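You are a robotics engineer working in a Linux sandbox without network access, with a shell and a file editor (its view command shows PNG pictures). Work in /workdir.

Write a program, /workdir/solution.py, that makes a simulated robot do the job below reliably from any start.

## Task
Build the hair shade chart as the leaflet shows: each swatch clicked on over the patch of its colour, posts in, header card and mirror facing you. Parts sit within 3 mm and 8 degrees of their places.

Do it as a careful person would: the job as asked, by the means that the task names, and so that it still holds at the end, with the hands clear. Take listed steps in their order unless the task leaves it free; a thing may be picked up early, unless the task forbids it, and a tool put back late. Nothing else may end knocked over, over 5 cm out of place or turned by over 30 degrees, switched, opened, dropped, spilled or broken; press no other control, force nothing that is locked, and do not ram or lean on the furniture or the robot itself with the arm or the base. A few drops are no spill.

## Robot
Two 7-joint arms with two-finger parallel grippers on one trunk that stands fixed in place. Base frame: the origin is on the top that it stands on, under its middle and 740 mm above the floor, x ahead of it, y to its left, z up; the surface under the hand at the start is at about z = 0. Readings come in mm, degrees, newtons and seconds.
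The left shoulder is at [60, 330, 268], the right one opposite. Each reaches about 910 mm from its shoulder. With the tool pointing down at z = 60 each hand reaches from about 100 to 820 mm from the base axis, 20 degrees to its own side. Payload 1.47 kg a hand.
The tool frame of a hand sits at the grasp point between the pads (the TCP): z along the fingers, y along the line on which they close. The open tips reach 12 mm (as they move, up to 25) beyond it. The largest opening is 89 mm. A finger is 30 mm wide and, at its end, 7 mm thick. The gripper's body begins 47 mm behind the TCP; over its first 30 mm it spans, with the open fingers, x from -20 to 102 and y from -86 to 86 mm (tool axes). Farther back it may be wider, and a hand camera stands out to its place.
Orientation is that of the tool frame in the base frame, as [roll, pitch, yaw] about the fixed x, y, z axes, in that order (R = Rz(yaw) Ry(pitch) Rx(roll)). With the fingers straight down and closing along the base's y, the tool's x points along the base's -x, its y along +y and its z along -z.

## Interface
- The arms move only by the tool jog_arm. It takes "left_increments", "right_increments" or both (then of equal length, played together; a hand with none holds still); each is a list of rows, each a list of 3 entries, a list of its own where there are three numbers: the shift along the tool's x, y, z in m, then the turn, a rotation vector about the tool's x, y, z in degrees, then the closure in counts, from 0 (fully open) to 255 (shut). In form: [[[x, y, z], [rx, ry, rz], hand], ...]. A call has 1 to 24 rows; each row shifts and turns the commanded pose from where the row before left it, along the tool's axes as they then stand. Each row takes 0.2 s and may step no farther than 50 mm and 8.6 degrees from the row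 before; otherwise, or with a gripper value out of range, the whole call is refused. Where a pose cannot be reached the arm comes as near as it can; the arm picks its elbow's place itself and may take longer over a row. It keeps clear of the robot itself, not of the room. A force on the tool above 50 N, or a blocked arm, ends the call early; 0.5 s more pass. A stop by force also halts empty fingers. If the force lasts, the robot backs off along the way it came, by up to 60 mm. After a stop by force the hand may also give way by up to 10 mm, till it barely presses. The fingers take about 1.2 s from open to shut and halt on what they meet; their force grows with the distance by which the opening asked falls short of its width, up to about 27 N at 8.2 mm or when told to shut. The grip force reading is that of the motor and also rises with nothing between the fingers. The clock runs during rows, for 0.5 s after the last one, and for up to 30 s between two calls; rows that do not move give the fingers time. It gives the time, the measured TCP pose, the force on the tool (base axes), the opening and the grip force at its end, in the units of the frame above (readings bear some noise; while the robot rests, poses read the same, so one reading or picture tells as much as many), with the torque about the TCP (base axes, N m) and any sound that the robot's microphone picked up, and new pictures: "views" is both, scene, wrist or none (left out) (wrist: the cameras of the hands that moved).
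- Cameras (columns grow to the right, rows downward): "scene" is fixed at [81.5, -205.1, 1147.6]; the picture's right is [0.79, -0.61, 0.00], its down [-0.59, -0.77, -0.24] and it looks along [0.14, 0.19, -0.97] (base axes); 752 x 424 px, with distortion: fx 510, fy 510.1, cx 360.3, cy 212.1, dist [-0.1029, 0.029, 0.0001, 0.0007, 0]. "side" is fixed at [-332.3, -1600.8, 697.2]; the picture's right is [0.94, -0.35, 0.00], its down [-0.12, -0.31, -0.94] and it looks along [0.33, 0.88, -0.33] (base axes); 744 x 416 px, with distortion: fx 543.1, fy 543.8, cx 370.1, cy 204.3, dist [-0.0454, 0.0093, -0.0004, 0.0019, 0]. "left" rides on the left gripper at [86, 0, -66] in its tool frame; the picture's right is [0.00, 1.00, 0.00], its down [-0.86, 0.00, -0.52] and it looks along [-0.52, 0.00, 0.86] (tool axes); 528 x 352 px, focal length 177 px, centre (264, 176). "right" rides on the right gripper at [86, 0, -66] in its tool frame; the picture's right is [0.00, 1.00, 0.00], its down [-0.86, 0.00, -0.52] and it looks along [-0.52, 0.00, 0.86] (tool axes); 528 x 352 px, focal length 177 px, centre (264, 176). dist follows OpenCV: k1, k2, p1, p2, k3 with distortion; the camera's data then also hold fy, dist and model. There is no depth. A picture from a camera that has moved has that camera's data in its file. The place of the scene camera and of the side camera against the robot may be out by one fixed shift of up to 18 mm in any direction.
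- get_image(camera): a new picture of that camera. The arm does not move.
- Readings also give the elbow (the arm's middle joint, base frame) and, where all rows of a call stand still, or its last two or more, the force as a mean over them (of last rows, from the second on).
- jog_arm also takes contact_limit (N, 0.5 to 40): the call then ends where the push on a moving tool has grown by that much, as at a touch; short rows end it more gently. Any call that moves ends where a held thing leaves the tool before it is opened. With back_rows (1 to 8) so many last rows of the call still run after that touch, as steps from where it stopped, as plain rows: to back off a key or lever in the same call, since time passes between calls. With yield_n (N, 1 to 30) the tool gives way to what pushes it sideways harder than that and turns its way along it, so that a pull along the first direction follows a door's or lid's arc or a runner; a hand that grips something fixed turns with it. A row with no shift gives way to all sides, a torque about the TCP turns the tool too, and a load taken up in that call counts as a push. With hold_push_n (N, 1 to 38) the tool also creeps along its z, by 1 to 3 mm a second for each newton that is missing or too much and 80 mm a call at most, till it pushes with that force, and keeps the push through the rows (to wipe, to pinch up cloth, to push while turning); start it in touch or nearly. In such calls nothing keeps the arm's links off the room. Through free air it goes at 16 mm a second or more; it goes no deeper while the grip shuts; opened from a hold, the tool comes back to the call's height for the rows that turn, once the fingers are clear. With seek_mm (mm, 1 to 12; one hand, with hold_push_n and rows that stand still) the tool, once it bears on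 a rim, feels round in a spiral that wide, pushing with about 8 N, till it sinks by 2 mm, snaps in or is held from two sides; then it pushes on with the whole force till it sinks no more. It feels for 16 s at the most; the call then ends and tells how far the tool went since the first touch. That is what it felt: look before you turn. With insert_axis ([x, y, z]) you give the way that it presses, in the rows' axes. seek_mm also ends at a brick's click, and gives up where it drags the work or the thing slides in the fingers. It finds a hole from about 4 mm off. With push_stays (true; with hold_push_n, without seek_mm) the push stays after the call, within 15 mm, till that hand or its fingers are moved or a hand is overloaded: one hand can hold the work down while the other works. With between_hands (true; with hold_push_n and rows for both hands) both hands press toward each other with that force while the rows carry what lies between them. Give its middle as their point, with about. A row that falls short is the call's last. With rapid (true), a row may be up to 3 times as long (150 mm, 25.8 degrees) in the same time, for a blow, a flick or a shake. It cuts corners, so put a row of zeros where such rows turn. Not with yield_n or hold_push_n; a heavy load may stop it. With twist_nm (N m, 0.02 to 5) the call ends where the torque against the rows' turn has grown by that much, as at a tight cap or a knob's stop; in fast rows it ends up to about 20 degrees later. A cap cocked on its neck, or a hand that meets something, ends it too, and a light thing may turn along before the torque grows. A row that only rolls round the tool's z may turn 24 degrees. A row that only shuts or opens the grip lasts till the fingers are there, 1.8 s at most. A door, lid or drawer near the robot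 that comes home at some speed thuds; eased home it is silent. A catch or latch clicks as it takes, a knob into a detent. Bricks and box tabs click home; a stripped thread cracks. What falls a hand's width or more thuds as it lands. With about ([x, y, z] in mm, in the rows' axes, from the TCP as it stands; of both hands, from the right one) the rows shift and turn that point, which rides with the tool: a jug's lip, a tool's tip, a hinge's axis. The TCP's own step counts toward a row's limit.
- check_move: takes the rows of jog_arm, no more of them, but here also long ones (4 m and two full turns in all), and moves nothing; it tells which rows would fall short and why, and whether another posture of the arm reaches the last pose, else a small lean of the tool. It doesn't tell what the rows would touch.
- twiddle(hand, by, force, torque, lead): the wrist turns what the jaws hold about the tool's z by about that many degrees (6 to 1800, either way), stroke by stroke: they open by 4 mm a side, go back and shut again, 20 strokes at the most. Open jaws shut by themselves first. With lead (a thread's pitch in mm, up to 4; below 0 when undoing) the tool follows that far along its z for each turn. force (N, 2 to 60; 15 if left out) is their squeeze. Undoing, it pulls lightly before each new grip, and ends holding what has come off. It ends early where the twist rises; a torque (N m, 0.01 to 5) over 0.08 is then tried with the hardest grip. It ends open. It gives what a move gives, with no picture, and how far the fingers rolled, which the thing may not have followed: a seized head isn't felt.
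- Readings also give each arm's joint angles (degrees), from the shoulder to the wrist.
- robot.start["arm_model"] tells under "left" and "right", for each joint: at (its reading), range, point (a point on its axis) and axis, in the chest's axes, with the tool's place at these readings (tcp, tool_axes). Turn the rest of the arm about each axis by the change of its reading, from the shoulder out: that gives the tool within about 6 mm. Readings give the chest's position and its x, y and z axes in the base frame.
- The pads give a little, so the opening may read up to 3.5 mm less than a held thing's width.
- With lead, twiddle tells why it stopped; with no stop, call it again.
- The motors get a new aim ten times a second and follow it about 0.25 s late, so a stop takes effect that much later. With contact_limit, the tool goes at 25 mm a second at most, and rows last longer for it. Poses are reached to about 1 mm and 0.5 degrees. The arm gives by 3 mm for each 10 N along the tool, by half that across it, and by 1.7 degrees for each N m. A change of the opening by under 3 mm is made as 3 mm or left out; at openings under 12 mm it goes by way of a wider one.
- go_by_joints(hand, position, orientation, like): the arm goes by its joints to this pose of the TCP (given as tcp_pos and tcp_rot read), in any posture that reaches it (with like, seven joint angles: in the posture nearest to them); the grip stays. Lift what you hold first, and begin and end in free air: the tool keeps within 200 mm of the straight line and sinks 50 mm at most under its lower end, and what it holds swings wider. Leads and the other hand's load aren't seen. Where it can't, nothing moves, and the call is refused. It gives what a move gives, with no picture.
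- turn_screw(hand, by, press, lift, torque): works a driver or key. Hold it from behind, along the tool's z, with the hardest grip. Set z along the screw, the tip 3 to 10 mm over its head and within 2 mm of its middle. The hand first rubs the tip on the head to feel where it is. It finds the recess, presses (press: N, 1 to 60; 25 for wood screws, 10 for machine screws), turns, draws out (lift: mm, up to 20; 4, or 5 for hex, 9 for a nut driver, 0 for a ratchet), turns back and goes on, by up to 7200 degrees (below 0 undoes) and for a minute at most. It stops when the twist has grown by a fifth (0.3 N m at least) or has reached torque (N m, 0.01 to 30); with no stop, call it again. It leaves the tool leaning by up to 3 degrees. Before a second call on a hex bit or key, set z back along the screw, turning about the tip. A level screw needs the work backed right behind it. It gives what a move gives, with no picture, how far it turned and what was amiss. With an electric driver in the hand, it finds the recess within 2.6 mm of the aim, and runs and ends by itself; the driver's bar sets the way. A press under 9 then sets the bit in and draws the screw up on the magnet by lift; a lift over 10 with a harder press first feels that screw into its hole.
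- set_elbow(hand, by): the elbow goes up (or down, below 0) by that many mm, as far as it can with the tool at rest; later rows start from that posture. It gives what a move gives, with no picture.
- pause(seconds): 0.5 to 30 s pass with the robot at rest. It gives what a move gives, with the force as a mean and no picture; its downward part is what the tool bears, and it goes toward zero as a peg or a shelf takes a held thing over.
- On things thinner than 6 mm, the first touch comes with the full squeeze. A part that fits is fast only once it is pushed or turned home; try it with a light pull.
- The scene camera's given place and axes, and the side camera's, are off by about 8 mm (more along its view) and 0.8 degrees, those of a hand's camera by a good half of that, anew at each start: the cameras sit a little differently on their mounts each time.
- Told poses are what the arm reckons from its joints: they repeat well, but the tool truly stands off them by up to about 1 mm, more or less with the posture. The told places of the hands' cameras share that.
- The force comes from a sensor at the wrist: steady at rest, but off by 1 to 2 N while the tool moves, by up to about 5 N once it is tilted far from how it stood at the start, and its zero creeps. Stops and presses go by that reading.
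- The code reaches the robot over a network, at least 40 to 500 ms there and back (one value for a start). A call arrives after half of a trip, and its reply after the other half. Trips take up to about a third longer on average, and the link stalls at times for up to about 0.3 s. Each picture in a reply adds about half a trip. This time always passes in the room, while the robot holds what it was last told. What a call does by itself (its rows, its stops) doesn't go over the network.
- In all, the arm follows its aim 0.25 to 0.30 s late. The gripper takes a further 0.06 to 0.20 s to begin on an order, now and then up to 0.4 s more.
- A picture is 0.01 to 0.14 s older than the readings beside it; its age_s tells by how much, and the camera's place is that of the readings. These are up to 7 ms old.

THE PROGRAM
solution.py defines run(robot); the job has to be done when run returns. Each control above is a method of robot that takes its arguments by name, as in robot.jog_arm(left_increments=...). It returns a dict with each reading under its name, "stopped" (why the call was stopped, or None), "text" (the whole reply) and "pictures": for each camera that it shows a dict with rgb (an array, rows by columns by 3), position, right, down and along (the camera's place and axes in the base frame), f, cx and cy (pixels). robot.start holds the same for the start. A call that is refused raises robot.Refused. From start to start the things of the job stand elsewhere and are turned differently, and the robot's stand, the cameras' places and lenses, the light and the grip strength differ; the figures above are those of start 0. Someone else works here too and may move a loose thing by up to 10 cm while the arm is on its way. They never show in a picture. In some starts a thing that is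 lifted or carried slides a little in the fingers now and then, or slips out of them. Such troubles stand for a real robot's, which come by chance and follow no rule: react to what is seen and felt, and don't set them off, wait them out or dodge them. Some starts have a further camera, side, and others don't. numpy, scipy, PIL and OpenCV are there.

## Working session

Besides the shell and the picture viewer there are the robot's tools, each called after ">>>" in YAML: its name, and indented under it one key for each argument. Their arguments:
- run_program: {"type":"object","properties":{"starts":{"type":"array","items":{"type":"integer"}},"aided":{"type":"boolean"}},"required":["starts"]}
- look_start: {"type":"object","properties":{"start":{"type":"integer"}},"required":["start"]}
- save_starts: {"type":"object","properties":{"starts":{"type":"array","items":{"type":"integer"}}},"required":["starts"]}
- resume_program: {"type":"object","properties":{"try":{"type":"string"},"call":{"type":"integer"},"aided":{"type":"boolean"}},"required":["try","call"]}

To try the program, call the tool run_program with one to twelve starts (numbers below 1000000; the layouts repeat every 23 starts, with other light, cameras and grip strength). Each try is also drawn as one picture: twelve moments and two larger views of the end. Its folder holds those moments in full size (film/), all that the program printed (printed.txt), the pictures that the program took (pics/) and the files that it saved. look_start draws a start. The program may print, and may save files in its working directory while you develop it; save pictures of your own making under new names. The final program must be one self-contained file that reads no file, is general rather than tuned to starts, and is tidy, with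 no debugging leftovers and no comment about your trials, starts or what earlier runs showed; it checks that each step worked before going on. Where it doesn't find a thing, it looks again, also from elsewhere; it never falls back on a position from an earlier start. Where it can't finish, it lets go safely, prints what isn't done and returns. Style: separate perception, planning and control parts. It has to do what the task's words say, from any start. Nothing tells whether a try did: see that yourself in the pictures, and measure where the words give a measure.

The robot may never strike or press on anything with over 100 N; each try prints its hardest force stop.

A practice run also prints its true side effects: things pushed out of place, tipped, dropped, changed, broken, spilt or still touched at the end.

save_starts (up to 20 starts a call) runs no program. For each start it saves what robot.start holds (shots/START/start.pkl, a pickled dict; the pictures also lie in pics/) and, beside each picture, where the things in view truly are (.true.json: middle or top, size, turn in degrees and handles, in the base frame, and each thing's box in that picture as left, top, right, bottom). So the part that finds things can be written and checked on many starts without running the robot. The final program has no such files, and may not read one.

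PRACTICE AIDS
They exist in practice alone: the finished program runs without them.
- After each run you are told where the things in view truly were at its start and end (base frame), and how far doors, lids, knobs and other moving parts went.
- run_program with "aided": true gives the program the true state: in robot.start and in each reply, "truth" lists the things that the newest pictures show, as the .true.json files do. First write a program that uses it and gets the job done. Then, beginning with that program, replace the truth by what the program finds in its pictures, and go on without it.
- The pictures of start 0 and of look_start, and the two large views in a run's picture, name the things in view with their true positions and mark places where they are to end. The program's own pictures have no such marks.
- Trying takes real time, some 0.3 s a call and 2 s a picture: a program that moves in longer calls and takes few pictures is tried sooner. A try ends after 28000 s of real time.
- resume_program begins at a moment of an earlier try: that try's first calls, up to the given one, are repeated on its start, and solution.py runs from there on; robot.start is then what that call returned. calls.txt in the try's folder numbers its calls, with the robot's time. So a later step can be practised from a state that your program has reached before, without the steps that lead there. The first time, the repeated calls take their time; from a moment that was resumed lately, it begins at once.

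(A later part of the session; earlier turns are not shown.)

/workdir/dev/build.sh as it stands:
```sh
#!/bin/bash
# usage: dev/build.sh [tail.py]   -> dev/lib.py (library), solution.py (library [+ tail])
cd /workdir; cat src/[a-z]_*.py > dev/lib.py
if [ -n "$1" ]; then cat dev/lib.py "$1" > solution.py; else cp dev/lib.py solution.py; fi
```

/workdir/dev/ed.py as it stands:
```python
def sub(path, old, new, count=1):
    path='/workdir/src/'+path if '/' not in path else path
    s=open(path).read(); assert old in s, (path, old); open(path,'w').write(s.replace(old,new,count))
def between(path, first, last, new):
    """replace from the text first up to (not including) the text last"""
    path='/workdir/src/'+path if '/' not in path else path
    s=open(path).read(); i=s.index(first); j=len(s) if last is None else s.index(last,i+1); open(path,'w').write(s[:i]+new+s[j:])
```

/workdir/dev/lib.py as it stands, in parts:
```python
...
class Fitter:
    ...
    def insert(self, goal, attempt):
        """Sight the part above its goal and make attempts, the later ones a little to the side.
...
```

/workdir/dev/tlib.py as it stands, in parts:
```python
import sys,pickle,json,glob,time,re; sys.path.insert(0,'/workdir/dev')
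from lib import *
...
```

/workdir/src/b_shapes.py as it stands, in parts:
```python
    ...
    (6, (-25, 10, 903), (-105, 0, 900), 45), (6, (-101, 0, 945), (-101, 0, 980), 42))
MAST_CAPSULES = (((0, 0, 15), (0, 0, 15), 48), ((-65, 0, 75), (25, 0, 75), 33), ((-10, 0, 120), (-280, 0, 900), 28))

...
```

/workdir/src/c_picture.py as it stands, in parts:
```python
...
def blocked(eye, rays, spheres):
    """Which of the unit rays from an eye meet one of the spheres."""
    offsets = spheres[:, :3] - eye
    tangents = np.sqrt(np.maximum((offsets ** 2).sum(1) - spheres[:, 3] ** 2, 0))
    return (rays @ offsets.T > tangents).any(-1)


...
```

View /workdir/v/mast.png

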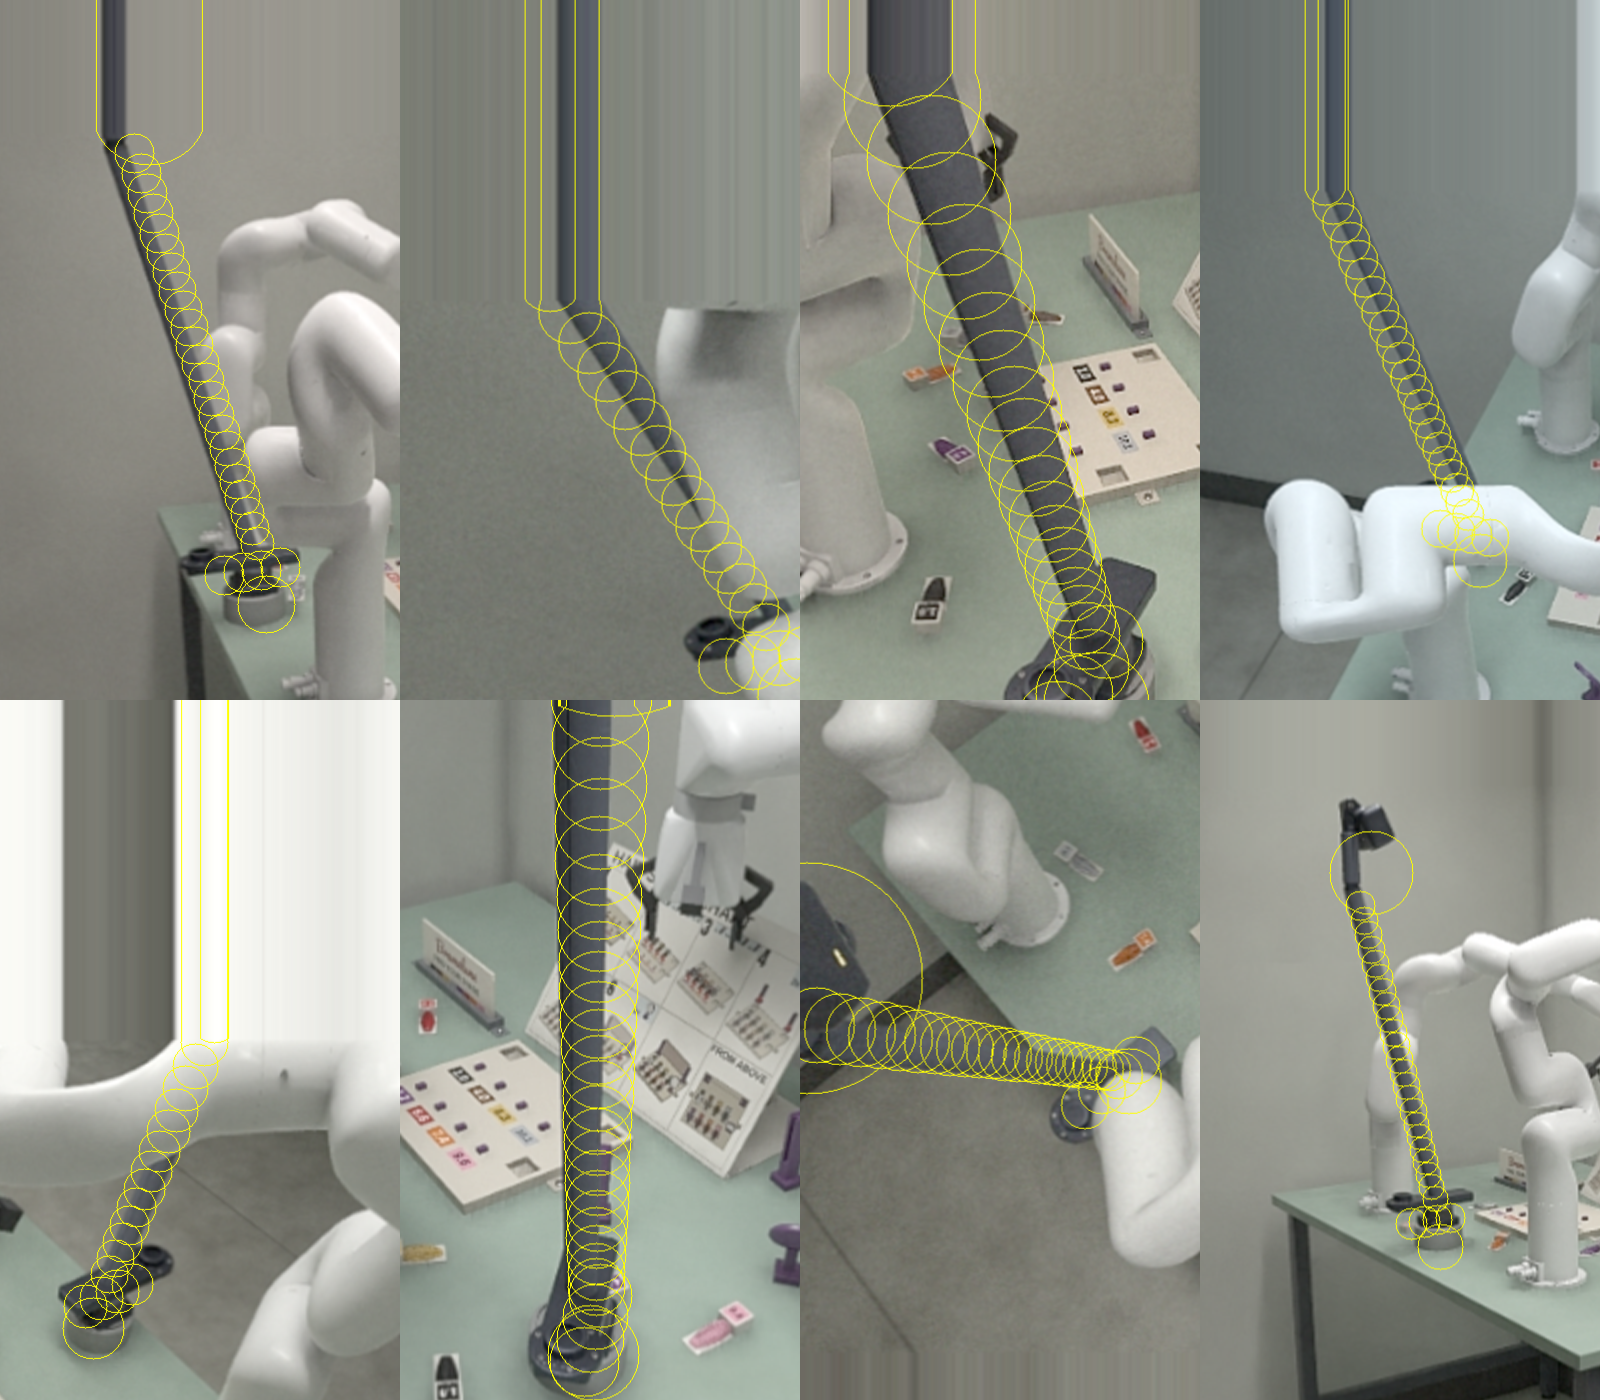

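```bash
cd /workdir && cat > /tmp/e.py <<'EOF'
import sys; sys.path.insert(0,'/workdir/dev')
from ed import *
sub('b_shapes.py',"MAST_CAPSULES = (((0, 0, 15), (0, 0, 15), 48), ((-65, 0, 75), (25, 0, 75), 33), ((-10, 0, 120), (-280, 0, 900), 28))",
"""# The camera mast between the arms: foot, bracket, pole and head.
MAST_CAPSULES = (((0, 0, 15), (0, 0, 15), 48), ((-110, 0, 85), (25, 0, 80), 33),
                 ((-20, 0, 120), (-165, 0, 700), 30), ((-140, 0, 760), (-150, 0, 880), 80))""")
sub('c_picture.py','''    """Which of the unit rays from an eye meet one of the spheres."""
    offsets = spheres[:, :3] - eye
    tangents = np.sqrt(np.maximum((offsets ** 2).sum(1) - spheres[:, 3] ** 2, 0))
    return (rays @ offsets.T > tangents).any(-1)''','''    """Which of the unit rays from an eye meet one of the spheres that lie around it."""
    spheres = spheres[np.linalg.norm(spheres[:, :3] - eye, axis=1) > spheres[:, 3]]
    offsets = spheres[:, :3] - eye
    return (rays @ offsets.T > np.sqrt((offsets ** 2).sum(1) - spheres[:, 3] ** 2)).any(-1)''')
EOF
python /tmp/e.py && dev/build.sh dev/tail_log.py; grep -n "REFUSED" runs/022_*/log.txt | cut -c1-330 | head -50
```

```text
runs/022_start12/log.txt:73:REFUSED it found no way there; nothing moved [ 173.4 -216.4  895. ] (array([-69.6, -31.9,   1.8,  48.9,   8.9, 112.4,  -3.6]), array([ -3.5, -29.4, -17.8,  51.3,  66.4, 104.7,  11. ]), array([19.5, 27.2, 37.9, 50.5, 64.2, 69.7, 50.7]))
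runs/022_start12/log.txt:74:REFUSED it found no way there; nothing moved [ 235.5 -333.1  831. ] (array([-69.6, -31.9,   1.8,  48.9,   8.9, 112.4,  -3.6]), array([-36.6, -30.6,  -8. ,  50.1,  37.6, 108.5,   3.7]), array([19.5, 22.9, 27.2, 32.2, 37.9, 44. , 50.5]))
runs/022_start12/log.txt:75:REFUSED it found no way there; nothing moved [ 173.4 -216.4  895. ] (array([-69.6, -31.9,   1.8,  48.9,   8.9, 112.4,  -3.6]), array([ -3.5, -29.4, -17.8,  51.3,  66.4, 104.7,  11. ]), array([19.5, 27.2, 37.9, 50.5, 64.2, 69.7, 50.7]))
runs/022_start12/log.txt:76:REFUSED it found no way there; nothing moved [ 235.5 -333.1  831. ] (array([-69.6, -31.9,   1.8,  48.9,   8.9, 112.4,  -3.6]), array([-36.6, -30.6,  -8. ,  50.1,  37.6, 108.5,   3.7]), array([19.5, 22.9, 27.2, 32.2, 37.9, 44. , 50.5]))
runs/022_start12/log.txt:77:REFUSED it found no way there; nothing moved [ 173.4 -216.4  895. ] (array([-69.6, -31.9,   1.8,  48.9,   8.9, 112.4,  -3.6]), array([ -3.5, -29.4, -17.8,  51.3,  66.4, 104.7,  11. ]), array([19.5, 27.2, 37.9, 50.5, 64.2, 69.7, 50.7]))
runs/022_start12/log.txt:81:REFUSED it found no way there; nothing moved [ 309.8 -285.7  630.1] (array([-44.4, -22.6, -21.4,  50.7, 106.7, 123.6,  10. ]), array([ 10., -40.,   0.,  90.,   0., 100.,   0.]), array([52. , 40.5, 37.9, 44.9, 61.1, 85.6, 66.1]))
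runs/022_start12/log.txt:82:REFUSED it found no way there; nothing moved [ 272.3 -257.1  764. ] (array([-44.4, -22.6, -21.4,  50.7, 106.7, 123.6,  10. ]), array([-17.2, -31.3, -10.7,  70.3,  53.4, 111.8,   5. ]), array([52. , 45.2, 40.5, 38. , 37.9, 40.2, 44.9]))
runs/022_start12/log.txt:83:REFUSED it found no way there; nothing moved [ 309.8 -285.7  630.1] (array([-44.4, -22.6, -21.4,  50.7, 106.7, 123.6,  10. ]), array([ 10., -40.,   0.,  90.,   0., 100.,   0.]), array([52. , 40.5, 37.9, 44.9, 61.1, 85.6, 66.1]))
runs/022_start12/log.txt:84:REFUSED it found no way there; nothing moved [ 272.3 -257.1  764. ] (array([-44.4, -22.6, -21.4,  50.7, 106.7, 123.6,  10. ]), array([-17.2, -31.3, -10.7,  70.3,  53.4, 111.8,   5. ]), array([52. , 45.2, 40.5, 38. , 37.9, 40.2, 44.9]))
runs/022_start12/log.txt:85:REFUSED it found no way there; nothing moved [ 309.8 -285.7  630.1] (array([-44.4, -22.6, -21.4,  50.7, 106.7, 123.6,  10. ]), array([ 10., -40.,   0.,  90.,   0., 100.,   0.]), array([52. , 40.5, 37.9, 44.9, 61.1, 85.6, 66.1]))
runs/022_start12/log.txt:91:REFUSED it found no way there; nothing moved [ 249.7 -254.9  690.1] (array([-109.3,  -33.7,    7.1,   60.2,   69.2,  146.6,  -51.9]), array([  3. , -33. ,   0. ,  68. ,  14.8, 117. , -17. ]), array([24.6, 12.7, 13.1, 25.6, 46.4, 71. , 84.1]))
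runs/022_start12/log.txt:92:REFUSED it found no way there; nothing moved [ 246.9 -286.4  688.3] (array([-109.3,  -33.7,    7.1,   60.2,   69.2,  146.6,  -51.9]), array([-53.1, -33.4,   3.5,  64.1,  42. , 131.8, -34.4]), array([24.6, 17.3, 12.7, 11.3, 13.1, 18. , 25.6]))
runs/022_start12/log.txt:93:REFUSED it found no way there; nothing moved [ 249.7 -254.9  690.1] (array([-109.3,  -33.7,    7.1,   60.2,   69.2,  146.6,  -51.9]), array([  3. , -33. ,   0. ,  68. ,  14.8, 117. , -17. ]), array([24.6, 12.7, 13.1, 25.6, 46.4, 71. , 84.1]))
runs/022_start12/log.txt:94:REFUSED it found no way there; nothing moved [ 246.9 -286.4  688.3] (array([-109.3,  -33.7,    7.1,   60.2,   69.2,  146.6,  -51.9]), array([-53.1, -33.4,   3.5,  64.1,  42. , 131.8, -34.4]), array([24.6, 17.3, 12.7, 11.3, 13.1, 18. , 25.6]))
runs/022_start12/log.txt:95:REFUSED it found no way there; nothing moved [ 249.7 -254.9  690.1] (array([-109.3,  -33.7,    7.1,   60.2,   69.2,  146.6,  -51.9]), array([  3. , -33. ,   0. ,  68. ,  14.8, 117. , -17. ]), array([24.6, 12.7, 13.1, 25.6, 46.4, 71. , 84.1]))
runs/022_start12/log.txt:100:REFUSED it found no way there; nothing moved [ 279.7 -203.   630.1] (array([-97.7, -34.7,   2.3,  59.6,  77.2, 154.2, -54.5]), array([ 30., -40.,   0.,  90.,   0., 100.,   0.]), array([12.6,  5.6, 16.6, 41.6, 73.4, 70. , 23.3]))
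runs/022_start12/log.txt:101:REFUSED it found no way there; nothing moved [ 235.3 -257.2  664.7] (array([-97.7, -34.7,   2.3,  59.6,  77.2, 154.2, -54.5]), array([-33.9, -37.4,   1.1,  74.8,  38.6, 127.1, -27.2]), array([12.6,  6.9,  5.6,  8.9, 16.6, 27.8, 41.6]))
runs/022_start12/log.txt:102:REFUSED it found no way there; nothing moved [ 279.7 -203.   630.1] (array([-97.7, -34.7,   2.3,  59.6,  77.2, 154.2, -54.5]), array([ 30., -40.,   0.,  90.,   0., 100.,   0.]), array([12.6,  5.6, 16.6, 41.6, 73.4, 70. , 23.3]))
runs/022_start12/log.txt:103:REFUSED it found no way there; nothing moved [ 235.3 -257.2  664.7] (array([-97.7, -34.7,   2.3,  59.6,  77.2, 154.2, -54.5]), array([-33.9, -37.4,   1.1,  74.8,  38.6, 127.1, -27.2]), array([12.6,  6.9,  5.6,  8.9, 16.6, 27.8, 41.6]))
runs/022_start12/log.txt:104:REFUSED it found no way there; nothing moved [ 279.7 -203.   630.1] (array([-97.7, -34.7,   2.3,  59.6,  77.2, 154.2, -54.5]), array([ 30., -40.,   0.,  90.,   0., 100.,   0.]), array([12.6,  5.6, 16.6, 41.6, 73.4, 70. , 23.3]))
runs/022_start12/log.txt:124:REFUSED it found no way there; nothing moved [  11.2 -298.9  814.1] (array([-111.1,  -33. ,   -1.7,   67.5,  -21.3,  119.2,   22.3]), array([-32. , -58.7,  15. ,  59.2, -25.8, 108.2,  -8.6]), array([23.8, 31.6, 51.5, 83.9, 83.6, 46.6, 42.9]))
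runs/022_start12/log.txt:132:REFUSED it found no way there; nothing moved [ 447.5 -398.   395.5] (array([ 48.5, -14.9,   1.1, 104.7,   0.3,  90.3,  -0.5]), array([-10., -15.,   0., 105.,   0.,  90.,   0.]), array([30.7, 74.3, 81.9, 78. , 73.1, 67.9, 39.5]))
runs/022_start12/log.txt:133:REFUSED it found no way there; nothing moved [ 429.8 -195.8  396. ] (array([ 48.5, -14.9,   1.1, 104.7,   0.3,  90.3,  -0.5]), array([ 19.2, -14.9,   0.6, 104.8,   0.1,  90.2,  -0.2]), array([30.7, 50.8, 74.3, 82.7, 81.9, 80.3, 78. ]))
runs/022_start12/log.txt:134:REFUSED it found no way there; nothing moved [ 447.5 -398.   395.5] (array([ 48.5, -14.9,   1.1, 104.7,   0.3,  90.3,  -0.5]), array([-10., -15.,   0., 105.,   0.,  90.,   0.]), array([30.7, 74.3, 81.9, 78. , 73.1, 67.9, 39.5]))
runs/022_start12/log.txt:135:REFUSED it found no way there; nothing moved [ 429.8 -195.8  396. ] (array([ 48.5, -14.9,   1.1, 104.7,   0.3,  90.3,  -0.5]), array([ 19.2, -14.9,   0.6, 104.8,   0.1,  90.2,  -0.2]), array([30.7, 50.8, 74.3, 82.7, 81.9, 80.3, 78. ]))
runs/022_start12/log.txt:136:REFUSED it found no way there; nothing moved [ 447.5 -398.   395.5] (array([ 48.5, -14.9,   1.1, 104.7,   0.3,  90.3,  -0.5]), array([-10., -15.,   0., 105.,   0.,  90.,   0.]), array([30.7, 74.3, 81.9, 78. , 73.1, 67.9, 39.5]))
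runs/022_start15/log.txt:25:REFUSED it found no way there; nothing moved [-117.1   86.3  653. ] (array([ 26.6, -16.3,  27.3,  77.9,   9.7,  97.4,  16.8]), array([ 33.6, -18.8,  55.7,  62.3,  19.5,  94.1,  24.7]), array([56.3, 28.1, 16.7, 43.4, 63.4, 72.8, 24.1]))
runs/022_start15/log.txt:27:REFUSED it found no way there; nothing moved [-117.1   86.3  653. ] (array([ 30.7, -17.6,  41. ,  70.2,  14.5,  95.7,  20.7]), array([ 33.6, -18.8,  55.7,  62.3,  19.5,  94.1,  24.7]), array([44.7, 53. , 64. , 68.9, 73.1, 49.8, 24.1]))
runs/022_start15/log.txt:28:REFUSED it found no way there; nothing moved [-24.2 100.1 638.7] (array([ 30.7, -17.6,  41. ,  70.2,  14.5,  95.7,  20.7]), array([ 32.1, -18.2,  48.3,  66.3,  17. ,  94.9,  22.7]), array([44.7, 49.2, 53. , 57.6, 64. , 67. , 68.9]))
runs/022_start15/log.txt:29:REFUSED it found no way there; nothing moved [-117.1   86.3  653. ] (array([ 30.7, -17.6,  41. ,  70.2,  14.5,  95.7,  20.7]), array([ 33.6, -18.8,  55.7,  62.3,  19.5,  94.1,  24.7]), array([44.7, 53. , 64. , 68.9, 73.1, 49.8, 24.1]))
runs/022_start16/log.txt:297:REFUSED it found no way there; nothing moved [313.2 258.7  82.4] (array([  27.6,  -28.4,  -40.6,  168.5,    3.4,   68.2, -147.8]), array([ 50.1, -14.8, -20.3, 158. , -31.5,  55.1, -10.2]), array([26.7, 31.5, 39.1, 40.5, 41.1, 47. , 50.4]))
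runs/022_start19/log.txt:341:REFUSED it found no way there; nothing moved [ 430.2 -121.5  143.7] (array([ 72.7,  57.2,   1.8,  52.1,  25.8,  57.2, 112. ]), array([ 56.5,  18.7,   0. , 113. , -38.8,  38.6, -94.7]), array([ 34. ,  80.1, 101.6, 104.9, 108.3,  95.4,  90. ]))
runs/022_start19/log.txt:342:REFUSED it found no way there; nothing moved [ 356.6 -282.4  133.8] (array([ 72.7,  57.2,   1.8,  52.1,  25.8,  57.2, 112. ]), array([64.6, 37.9,  0.9, 82.6, -6.5, 47.9,  8.6]), array([ 34. ,  66.1,  80.1,  93.7, 101.6, 103. , 104.9]))
runs/022_start19/log.txt:343:REFUSED it found no way there; nothing moved [ 430.2 -121.5  143.7] (array([ 72.7,  57.2,   1.8,  52.1,  25.8,  57.2, 112. ]), array([ 56.5,  18.7,   0. , 113. , -38.8,  38.6, -94.7]), array([ 34. ,  80.1, 101.6, 104.9, 108.3,  95.4,  90. ]))
runs/022_start19/log.txt:344:REFUSED it found no way there; nothing moved [ 356.6 -282.4  133.8] (array([ 72.7,  57.2,   1.8,  52.1,  25.8,  57.2, 112. ]), array([64.6, 37.9,  0.9, 82.6, -6.5, 47.9,  8.6]), array([ 34. ,  66.1,  80.1,  93.7, 101.6, 103. , 104.9]))
runs/022_start19/log.txt:345:REFUSED it found no way there; nothing moved [ 430.2 -121.5  143.7] (array([ 72.7,  57.2,   1.8,  52.1,  25.8,  57.2, 112. ]), array([ 56.5,  18.7,   0. , 113. , -38.8,  38.6, -94.7]), array([ 34. ,  80.1, 101.6, 104.9, 108.3,  95.4,  90. ]))
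runs/022_start2/log.txt:68:REFUSED it found no way there; nothing moved [307.4 459.1 664.5] (array([-80.6, -25.5,  -0.8,  69.7,  -4.6, 106.1,   5.7]), array([-23.4, -30.3,  -0.8,  76.5,  -3.3, 104.1,   4. ]), array([17.3, 13.8, 12.4, 13.3, 16.7, 22.4, 30.1]))
runs/022_start2/log.txt:69:REFUSED it found no way there; nothing moved [216.9 569.  671.8] (array([-80.6, -25.5,  -0.8,  69.7,  -4.6, 106.1,   5.7]), array([-52. , -27.9,  -0.8,  73.1,  -3.9, 105.1,   4.9]), array([17.3, 15.3, 13.8, 12.8, 12.4, 12.6, 13.3]))
runs/022_start2/log.txt:70:REFUSED it found no way there; nothing moved [307.4 459.1 664.5] (array([-80.6, -25.5,  -0.8,  69.7,  -4.6, 106.1,   5.7]), array([-23.4, -30.3,  -0.8,  76.5,  -3.3, 104.1,   4. ]), array([17.3, 13.8, 12.4, 13.3, 16.7, 22.4, 30.1]))
runs/022_start2/log.txt:71:REFUSED it found no way there; nothing moved [216.9 569.  671.8] (array([-80.6, -25.5,  -0.8,  69.7,  -4.6, 106.1,   5.7]), array([-52. , -27.9,  -0.8,  73.1,  -3.9, 105.1,   4.9]), array([17.3, 15.3, 13.8, 12.8, 12.4, 12.6, 13.3]))
runs/022_start2/log.txt:72:REFUSED it found no way there; nothing moved [307.4 459.1 664.5] (array([-80.6, -25.5,  -0.8,  69.7,  -4.6, 106.1,   5.7]), array([-23.4, -30.3,  -0.8,  76.5,  -3.3, 104.1,   4. ]), array([17.3, 13.8, 12.4, 13.3, 16.7, 22.4, 30.1]))
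runs/022_start2/log.txt:75:REFUSED it found no way there; nothing moved [ 59.9  76.5 630.1] (array([-112. ,  -39.5,   17.5,   72.2,   46.8,  121.9,  -33.2]), array([ 90., -40.,   0.,  90.,   0., 100.,   0.]), array([ 16.1, -20.1, -10.4,  35.2,  85.7, 125.5, 106. ]))
runs/022_start2/log.txt:76:REFUSED it found no way there; nothing moved [259.2 203.9 653.1] (array([-112. ,  -39.5,   17.5,   72.2,   46.8,  121.9,  -33.2]), array([-11. , -39.8,   8.8,  81.1,  23.4, 111. , -16.6]), array([ 16.1,  -5.9, -20.1, -21.8, -10.4,  10.2,  35.2]))
runs/022_start2/log.txt:77:REFUSED it found no way there; nothing moved [ 59.9  76.5 630.1] (array([-112. ,  -39.5,   17.5,   72.2,   46.8,  121.9,  -33.2]), array([ 90., -40.,   0.,  90.,   0., 100.,   0.]), array([ 16.1, -20.1, -10.4,  35.2,  85.7, 125.5, 106. ]))
runs/022_start2/log.txt:78:REFUSED it found no way there; nothing moved [259.2 203.9 653.1] (array([-112. ,  -39.5,   17.5,   72.2,   46.8,  121.9,  -33.2]), array([-11. , -39.8,   8.8,  81.1,  23.4, 111. , -16.6]), array([ 16.1,  -5.9, -20.1, -21.8, -10.4,  10.2,  35.2]))
runs/022_start2/log.txt:79:REFUSED it found no way there; nothing moved [ 59.9  76.5 630.1] (array([-112. ,  -39.5,   17.5,   72.2,   46.8,  121.9,  -33.2]), array([ 90., -40.,   0.,  90.,   0., 100.,   0.]), array([ 16.1, -20.1, -10.4,  35.2,  85.7, 125.5, 106. ]))
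runs/022_start2/log.txt:130:REFUSED it found no way there; nothing moved [271.8 452.7 613.4] (array([-142. ,  -19.5,   -4. ,   67.2,   -2.1,  132.3,    2.5]), array([-28.9, -29.7,  -0.5,  78.6,  -0.3, 116.1,   0.3]), array([61.8, 47.7, 33.2, 21.1, 14.5, 16.3, 27. ]))
runs/022_start2/log.txt:132:REFUSED it found no way there; nothing moved [271.8 452.7 613.4] (array([-82.2, -24.6,  -3.7,  72.9,  -2.3, 124.2,   2.8]), array([-28.9, -29.7,  -0.5,  78.6,  -0.3, 116.1,   0.3]), array([20.1, 16.6, 14.8, 14.8, 16.9, 21. , 27. ]))
runs/022_start2/log.txt:133:REFUSED it found no way there; nothing moved [180.2 539.5 610. ] (array([-82.2, -24.6,  -3.7,  72.9,  -2.3, 124.2,   2.8]), array([-55.6, -27.1,  -2.1,  75.7,  -1.3, 120.2,   1.5]), array([20.1, 18.2, 16.6, 15.5, 14.8, 14.6, 14.8]))
runs/022_start2/log.txt:134:REFUSED it found no way there; nothing moved [271.8 452.7 613.4] (array([-82.2, -24.6,  -3.7,  72.9,  -2.3, 124.2,   2.8]), array([-28.9, -29.7,  -0.5,  78.6,  -0.3, 116.1,   0.3]), array([20.1, 16.6, 14.8, 14.8, 16.9, 21. , 27. ]))
```

```bash
cd /workdir && sed -n 58,72p runs/022_start12/log.txt | cut -c1-220; sed -n 78,80p runs/022_start12/log.txt | cut -c1-320; echo; sed -n 58,67p runs/022_start2/log.txt | cut -c1-220;  sed -n 73,74p runs/022_start2/log.txt | cut -c1-320; grep -h "out of reach" runs/022_start*/printed.txt | head; ls runs/022_start12; sed -n 45,52p runs/022_start12/calls.txt | cut -c1-400
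```

```text
  #49 119s jo l [ 60.1  76.5 629.9] F [0.  0.3 0.1] T [-0.03, -0.02, 0.0] w 41.6    
  #50 133s go r [ 467.3 -301.4  520.9] F [-0.1  0.   0.1] T [-0.01, -0.04, 0.01] w 88.8    
  #51 136s go r [  96.1 -399.9  675. ] F [ 0.3 -0.4  0. ] T [0.01, 0.0, -0.03] w 88.8  [ 24.   7.   4.  -3. -14.  11.  15.]  
  #52 139s go r [ -99.7 -457.   689.9] F [-0.2 -0.3 -0.3] T [0.01, -0.01, -0.02] w 88.8    
  #53 141s go r [-159.3 -456.9  629.5] F [ 0.  -0.2  0.1] T [0.0, -0.01, -0.01] w 88.8    
  #54 143s go l [-47.7 -97.5 206. ] F [-0.4  0.2 -0.4] T [-0.03, -0.05, -0.01] w 41.6    
  #55 144s go l [ 12.7 -98.1 146.7] F [0.1 0.3 0.2] T [-0.04, 0.01, 0.01] w 41.6    
  #56 picture 22 left [  52.1 -195.5  191.4]
     fit [-0.2  0.   0.   0.   0.  -0.3] 0.95
  #57 145s jo l [ 12.6 -98.  146.7] F [ 0.   0.2 -0.2] T [-0.02, -0.01, -0.01] w 41.6    
  #58 151s jo l [ 12.2 -97.3  31.3] F [-0.3  0.2 -0.2] T [-0.02, -0.03, -0.01] w 41.6 {'contact_limit': 5.0}   
  #59 152s jo l [ 12.2 -97.3  31.4] F [-0.3  0.3 -0.2] T [-0.04, -0.05, -0.01] w 26.0    
  #60 154s jo l [ 12.2 -97.4  84. ] F [ 0.1  0.  -0.2] T [0.01, 0.01, 0.01] w 26.0    
  #61 166s go r [ -26.7 -334.3  818.2] F [ 0.   0.1 -0.1] T [-0.05, 0.01, 0.0] w 88.8    
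  #62 168s go r [ 161.7 -453.   797. ] F [-0.3 -0.5  0.3] T [0.04, -0.07, 0.08] w 88.8    
  #63 175s jo r [ 233.  -355.6  823.5] F [-0.4  0.2  0. ] T [-0.04, -0.08, -0.01] w 88.8    
  #64 181s jo r [ 206.3 -243.8  872.9] F [-0.6  0.1 -0.1] T [0.02, -0.06, -0.05] w 88.8    
  #65 183s jo r [ 172.9 -216.7  895.1] F [-0.4  1.   0.3] T [-0.05, 0.01, -0.14] w 88.8    

  #49 116s go r [-17.5 140.5 207.1] F [-0.3 -0.3  0.6] T [0.05, -0.04, 0.0] w 41.2    
  #50 118s go r [ 11.8 191.8 147.9] F [-0.2 -0.3  0.7] T [0.04, -0.02, 0.0] w 41.2    
  #51 picture 18 right [-67.2 155.4 212.6]
     fit [-0.1  1.5  0.   0.   0.  -0.3] 0.88
  #52 120s jo r [ 10.3 190.8 147.9] F [-0.1 -0.5  0.5] T [0.07, 0.0, 0.01] w 41.2    
  #53 126s jo r [ 10.9 190.8  29.1] F [ 0.1 -0.3  0.6] T [0.04, 0.02, 0.01] w 41.2 {'contact_limit': 5.0}   
  #54 127s jo r [ 10.8 190.9  29.3] F [ 0.1 -0.3  0.7] T [0.06, 0.03, 0.01] w 25.9    
  #55 130s jo r [ 11.4 191.2  80.5] F [-0.1 -0.3  0.6] T [0.03, 0.0, 0.0] w 25.9    
  #56 132s go l [-189.   509.2  689.8] F [0.1 0.1 0.1] T [-0.01, 0.01, -0.01] w 88.8    
  #57 134s go l [ 80.5 622.3 678.3] F [ 0.5  0.3 -0.9] T [0.04, 0.05, 0.01] w 88.8    
  #58 142s jo l [302.6 469.3 664.8] F [ 0.1  0.1 -0.1] T [-0.03, 0.0, -0.01] w 88.8    
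  #59 143s jo l [306.6 459.1 665. ] F [ 0.3  0.1 -0.1] T [-0.02, 0.03, 0.0] w 88.8    
calls.txt
film
film.png
log.txt
pics
pictures.pkl
printed.txt
solution.py
45 107.2 s get_image
46 109.5 s go_by_joints
47 112.4 s go_by_joints
48 112.7 s get_image
49 118.9 s jog_arm
50 132.9 s go_by_joints
51 136.2 s go_by_joints
52 139.0 s go_by_joints
```

```bash
cd /workdir && for f in $(grep -l "slipped out\|left the" runs/0[12]*/log.txt); do echo "== $f"; grep -n -m1 -B7 "left the\|slipped out" $f | cut -c1-200; done; ls -d runs/0[12]* | tr '\n' ' '
```

```text
== runs/017_start1/log.txt
203-  #151 324s go l [389.7 394.2 144.4] F [ 0.2  0.2 -0.4] T [-0.05, 0.02, -0.01] w 41.6    
204-  #152 picture 41 left [347.8 498.  163.6]
205-     fit [0.3 1.  0.  0.  0.  0.2] 0.89
206-  #153 326s jo l [389.8 394.4 144.4] F [ 0.7 -0.2 -0.5] T [-0.01, 0.07, -0.03] w 41.6    
207-  #154 331s jo l [389.9 394.3  32.3] F [ 0.6  0.1 -0.1] T [-0.01, 0.08, -0.04] w 41.3 {'contact_limit': 5.0}   
208-  #155 333s jo l [389.7 394.4  32.3] F [ 0.6  0.1 -0.1] T [-0.02, 0.09, -0.04] w 0.0    
209-TROUBLE the fingers did not close on the swatch for patch 6
210:TROUBLE the swatch for patch 6 slipped out
== runs/017_start17/log.txt
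682-  #620 998s go l [ 316.3 -279.8  147.4] F [ 1.3  0.  -0.7] T [0.0, 0.2, -0.01] w 41.1    {'stops so far': 2}
683-  #621 picture 53 left [ 330.6 -362.5  206. ]
684-     fit [ 1.3  1.2  0.   0.   0.  -0.7] 0.89
685-  #622 1000s jo l [ 314.9 -280.7  147.5] F [ 1.2  0.  -0.6] T [0.02, 0.19, -0.02] w 41.1    {'stops so far': 2}
686-  #623 1005s jo l [ 314.9 -280.8   28.7] F [ 1.2  0.1 -0.6] T [-0.01, 0.18, -0.01] w 41.1 {'contact_limit': 5.0}   {'stops so far': 2}
687-  #624 1007s jo l [ 314.9 -280.8   28.7] F [ 1.1 -0.1 -0.7] T [0.01, 0.16, -0.02] w 0.0    {'stops so far': 2}
688-TROUBLE the fingers did not close on the swatch for patch 3
689:TROUBLE the swatch for patch 3 slipped out
== runs/017_start3/log.txt
101-  #85 168s go r [ 279.4 -203.   630.1] F [-0.1 -0.3 -0.3] T [0.05, -0.03, 0.01] w 88.8    
102-  #86 171s go l [ 96.5 -66.  144.4] F [ 0.1 -0.1 -0.3] T [0.04, 0.02, 0.0] w 41.1    
103-  #87 picture 23 left [  61.4 -170.9  163.8]
104-     fit [ 0.2 -0.2  0.   0.   0.  -0.1] 0.96
105-  #88 173s jo l [ 96.6 -65.9 144.3] F [ 0.   0.  -0.2] T [0.04, 0.01, 0.0] w 41.1    
106-  #89 178s jo l [ 97.  -66.4  62.4] F [ 0.   0.2 -0.4] T [-0.01, 0.01, -0.01] w 41.1 {'contact_limit': 5.0}   {'left hand out of reach, approached as far as the arm can': 'row 4 (row 4: the arm wo
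107-TROUBLE the left hand was stopped
108:TROUBLE the swatch for patch 1 slipped out
== runs/017_start4/log.txt
80-  #66 133s go r [ 407.  -110.6  146.9] F [0.  0.1 0. ] T [-0.04, -0.01, -0.02] w 41.2    
81-  #67 picture 25 right [ 496.7 -115.8  210.5]
82-     fit [-0.2  0.3  0.   0.   0.  -0.3] 0.89
83-  #68 134s jo r [ 406.  -111.4  147. ] F [-0.2 -0.1 -0.1] T [0.01, -0.02, -0.01] w 41.2    
84-  #69 140s jo r [ 406.4 -111.2   28.9] F [-0.1 -0.1  0. ] T [0.0, -0.02, 0.0] w 41.2 {'contact_limit': 5.0}   
85-  #70 142s jo r [ 406.4 -111.2   28.9] F [ 0.  -0.1  0. ] T [0.0, 0.0, 0.0] w 0.0    
86-TROUBLE the fingers did not close on the swatch for patch 1
87:TROUBLE the swatch for patch 1 slipped out
== runs/019_start10/log.txt
354-  #252 530s go r [272.1 272.6 147.7] F [ 0.   0.6 -0.4] T [-0.09, 0.0, -0.01] w 40.9    {'head pan, tilt': [6.7, 64.9]}
355-  #253 picture 50 right [189.3 300.2 209.1]
356-     fit [-0.2  0.3  0.   0.   0.   0.1] 0.97
357-  #254 531s jo r [271.9 272.6 147.5] F [ 0.3  0.7 -0.4] T [-0.11, 0.05, -0.01] w 40.9    {'head pan, tilt': [6.7, 64.9]}
358-  #255 537s jo r [272.4 272.5  28.7] F [ 0.3  0.6 -0.4] T [-0.1, 0.05, -0.01] w 40.9 {'contact_limit': 5.0}   {'head pan, tilt': [6.7, 64.9]}
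359-  #256 538s jo r [272.4 272.4  28.5] F [ 0.3  0.7 -0.2] T [-0.12, 0.05, -0.01] w 0.0    {'head pan, tilt': [6.7, 64.9]}
360-TROUBLE the fingers did not close on the swatch for patch 4
361:TROUBLE the swatch for patch 4 slipped out
== runs/019_start13/log.txt
210-  #158 335s go l [300.1 532.3 146.6] F [-0.1  0.4 -0.3] T [-0.04, 0.02, 0.0] w 40.8    
211-  #159 picture 41 left [399.  512.3 189.6]
212-     fit [-1.7  0.6  0.   0.   0.   1.4] 0.92
213-  #160 336s jo l [301.3 533.5 146.7] F [-0.3  0.1 -0.5] T [-0.01, 0.0, -0.01] w 40.8    
214-  #161 341s jo l [301.  533.3  31. ] F [-0.5  0.3 -0.5] T [-0.01, -0.04, 0.0] w 40.8 {'contact_limit': 5.0}   
215-  #162 343s jo l [301.1 533.3  31.8] F [-0.4  0.3 -0.7] T [-0.01, -0.02, -0.01] w 0.0    
216-TROUBLE the fingers did not close on the swatch for patch 6
217:TROUBLE the swatch for patch 6 slipped out
== runs/019_start5/log.txt
62-  #53 124s go r [-77.8 113.8 143.8] F [0.4 0.4 0.6] T [-0.02, 0.06, 0.01] w 40.8    
63-  #54 picture 20 right [ 21.3 141.6 155.9]
64-     fit [0.9 0.2 0.  0.  0.  0.4] 0.96
65-  #55 126s jo r [-77.5 114.  143.9] F [0.1 0.1 0.7] T [-0.01, 0.01, 0.01] w 40.8    
66-  #56 131s jo r [-78.1 114.2  32.5] F [-0.1  0.2  0.2] T [-0.02, 0.02, 0.02] w 40.8 {'contact_limit': 5.0}   
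67-  #57 133s jo r [-78.1 114.   32.4] F [0.1 0.3 0.7] T [-0.02, 0.01, 0.02] w 0.0    
68-TROUBLE the fingers did not close on the swatch for patch 1
69:TROUBLE the swatch for patch 1 slipped out
== runs/019_start6/log.txt
101-  #78 162s go r [ 373.7 -357.1  146.3] F [0.7 0.2 0.2] T [-0.01, 0.1, -0.02] w 41.2    
102-  #79 picture 27 right [ 347.6 -418.   239.5]
103-     fit [-0.5  0.7  0.   0.   0.   0.1] 0.96
104-  #80 163s jo r [ 373.8 -357.   146.3] F [0.7 0.1 0.2] T [-0.01, 0.1, -0.02] w 41.2    
105-  #81 168s jo r [ 373.6 -356.2   31.4] F [0.3 0.1 0.1] T [-0.01, 0.03, -0.01] w 41.2 {'contact_limit': 5.0}   
106-  #82 170s jo r [ 373.7 -356.2   31.3] F [0.5 0.  0.1] T [0.01, 0.06, -0.02] w 0.0    
107-TROUBLE the fingers did not close on the swatch for patch 3
108:TROUBLE the swatch for patch 3 slipped out
== runs/019_start9/log.txt
89-  #73 157s go l [306.8 429.3 146.5] F [ 0.4 -0.4  0.5] T [0.09, 0.05, 0.0] w 41.3    
90-  #74 picture 26 left [357.4 517.  188.6]
91-     fit [-0.   0.2  0.   0.   0.   0.1] 0.98
92-  #75 158s jo l [307.2 429.1 146.7] F [ 0.2 -0.2  0.6] T [0.06, 0.03, 0.01] w 41.3    
93-  #76 164s jo l [306.7 428.8  31.4] F [ 0.1 -0.3  0.7] T [0.09, 0.01, 0.01] w 41.3 {'contact_limit': 5.0}   
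94-  #77 165s jo l [306.6 428.8  31.4] F [ 0.1 -0.1  0.6] T [0.06, 0.01, 0.02] w 0.0    
95-TROUBLE the fingers did not close on the swatch for patch 2
96:TROUBLE the swatch for patch 2 slipped out
== runs/022_start12/log.txt
230-  #172 515s go r [ 300.1 -120.3  146.1] F [0.  0.  0.1] T [0.0, -0.02, 0.0] w 41.6    
231-  #173 picture 34 right [ 301.2 -185.9  223.4]
232-     fit [ 0.2 -0.   0.   0.   0.   0.1] 0.97
233-  #174 517s jo r [ 300.1 -120.2  146.1] F [-0.2  0.   0. ] T [-0.01, -0.06, 0.01] w 41.6    
234-  #175 522s jo r [ 300.1 -120.7   31.7] F [ 0.2 -0.4  0. ] T [0.05, 0.0, -0.02] w 41.6 {'contact_limit': 5.0}   
235-  #176 524s jo r [ 299.9 -120.7   31.8] F [ 0.1 -0.5  0.2] T [0.08, -0.02, -0.01] w 0.0    
236-TROUBLE the fingers did not close on the swatch for patch 3
237:TROUBLE the swatch for patch 3 slipped out
== runs/022_start16/log.txt
55-  #46 picture 21 right [ 543.  -343.3  209.7]
56-     fit [-1.4  2.   0.   0.   0.   0.1] 0.97
57-  #47 82s jo r [ 486.6 -413.2  147. ] F [-0.2 -0.3  0.4] T [0.04, -0.03, 0.0] w 40.8    
58-  #48 88s jo r [ 486.8 -413.3   28.5] F [-0.1  0.2  0.3] T [-0.04, -0.02, -0.01] w 40.8 {'contact_limit': 5.0}   
59-  #49 89s jo r [ 486.8 -413.2   28.3] F [-0.2  0.2  0.3] T [-0.04, -0.02, 0.0] w 26.0    
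60-  #50 91s jo r [ 486.8 -413.6   81.3] F [ 0.1  0.  -0.3] T [-0.01, 0.01, -0.01] w 26.0    
61-  #51 92s go r [ 487.2 -414.1  190.5] F [0.1 0.  0.3] T [-0.01, 0.02, 0.0] w 26.0    
62:  #52 95s go r [375.1  89.7  98.6] F [-0.1 -0.1  0.3] T [0.01, -0.01, 0.0] w 0.0   stopped (right hand): the held thing left the tool; the commanded pose 
== runs/022_start18/log.txt
98-  #75 picture 27 right [ 420.5 -100.9  215.3]
99-     fit [0.1 0.1 0.  0.  0.  0.1] 0.93
100-  #76 163s jo r [ 337.7 -140.4  147.5] F [ 0.  -0.4 -0.2] T [0.04, 0.0, 0.02] w 41.6    
101-  #77 169s jo r [ 337.3 -140.2   28.7] F [-0.2 -0.2 -0.2] T [0.02, -0.02, 0.03] w 41.2 {'contact_limit': 5.0}   
102-  #78 170s jo r [ 337.  -140.3   28.6] F [-0.1 -0.2  0.1] T [0.01, 0.01, 0.03] w 26.0    
103-  #79 172s jo r [ 338.2 -140.6   81.2] F [-0.2 -0.3 -0.7] T [0.04, -0.03, 0.03] w 26.0    
104-  #80 174s go l [279.1 203.2 630.3] F [-0.9  1.1 -1.3] T [-0.19, -0.19, -0.04] w 34.4    
105:  #81 176s go r [371.  -10.3  98.6] F [-4.2  4.1 -0.4] T [-0.42, -0.41, 0.02] w 0.0  [ -8. -12.   1.  16.  -0.  -4. -18.] stopped (right hand): the held thing left the tool; the commanded pose 
== runs/022_start19/log.txt
138-  #108 222s go r [333.8 235.2 146.4] F [ 0.  -0.2  0. ] T [0.03, 0.0, 0.01] w 40.8    
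139-  #109 picture 32 right [332.3 325.1 218.8]
140-     fit [ 1.7 -0.3  0.   0.   0.  -0. ] 0.92
141-  #110 223s jo r [336.2 234.8 146.9] F [-0.2 -0.2  0. ] T [0.03, -0.03, -0.01] w 40.8    
142-  #111 229s jo r [336.1 234.9  28.3] F [ 0.1 -0.1  0. ] T [0.01, 0.01, 0.0] w 40.8 {'contact_limit': 5.0}   
143-  #112 230s jo r [336.1 234.9  28.4] F [ 0.1 -0.1  0. ] T [0.01, 0.01, 0.0] w 0.0    
144-TROUBLE the fingers did not close on the swatch for patch 4
145:TROUBLE the swatch for patch 4 slipped out
== runs/022_start20/log.txt
108-  #82 217s go l [518.2 232.2 147. ] F [0.6 0.1 0. ] T [-0.01, 0.09, 0.0] w 41.3    
109-  #83 picture 28 left [573.7 302.5 224.7]
110-     fit [ 1.2  2.3  0.   0.   0.  -1.4] 0.7
111-  #84 219s jo l [516.2 229.7 147. ] F [0.  0.8 0.1] T [-0.11, 0.0, 0.0] w 41.3    
112-  #85 225s jo l [516.3 230.3  28.4] F [1.  0.3 0. ] T [-0.04, 0.15, 0.01] w 41.3 {'contact_limit': 5.0}   
113-  #86 226s jo l [516.2 230.3  28.4] F [ 0.9  0.2 -0.1] T [-0.03, 0.13, 0.01] w 0.0    
114-TROUBLE the fingers did not close on the swatch for patch 2
115:TROUBLE the swatch for patch 2 slipped out
== runs/022_start21/log.txt
200-  #147 307s go r [343.5 368.  146.3] F [0.  0.1 0.5] T [0.0, 0.0, -0.02] w 41.5    
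201-  #148 picture 39 right [403.1 399.2 232.4]
202-     fit [-0.3  0.4  0.   0.   0.   0.2] 0.9
203-  #149 308s jo r [343.5 367.8 146.2] F [-0.1 -0.1  0.3] T [0.01, -0.02, -0.01] w 41.5    
204-  #150 314s jo r [344.2 368.1  31. ] F [ 0.  -0.1  0.2] T [0.04, 0.0, -0.02] w 41.5 {'contact_limit': 5.0}   
205-  #151 315s jo r [344.3 368.2  31.3] F [ 0.1 -0.1  0.4] T [0.02, 0.02, -0.02] w 0.0    
206-TROUBLE the fingers did not close on the swatch for patch 7
207:TROUBLE the swatch for patch 7 slipped out
runs/010_start0 runs/011_start0 runs/011_start11 runs/011_start12 runs/011_start2 runs/012_start0 runs/013_start0 runs/014_start0 runs/015_start0 runs/015_start1 runs/015_start3 runs/015_start4 runs/016_start0 runs/017_start1 runs/017_start17 runs/017_start3 runs/017_start4 runs/018_start1 runs/019_start10 runs/019_start13 runs/019_start5 runs/019_start6 runs/019_start7 runs/019_start9 runs/020_start0 runs/021_start0 runs/022_start11 runs/022_start12 runs/022_start14 runs/022_start15 runs/022_start16 runs/022_start18 runs/022_start19 runs/022_start2 runs/022_start20 runs/022_start21 runs/022_start22 runs/022_start3 
```

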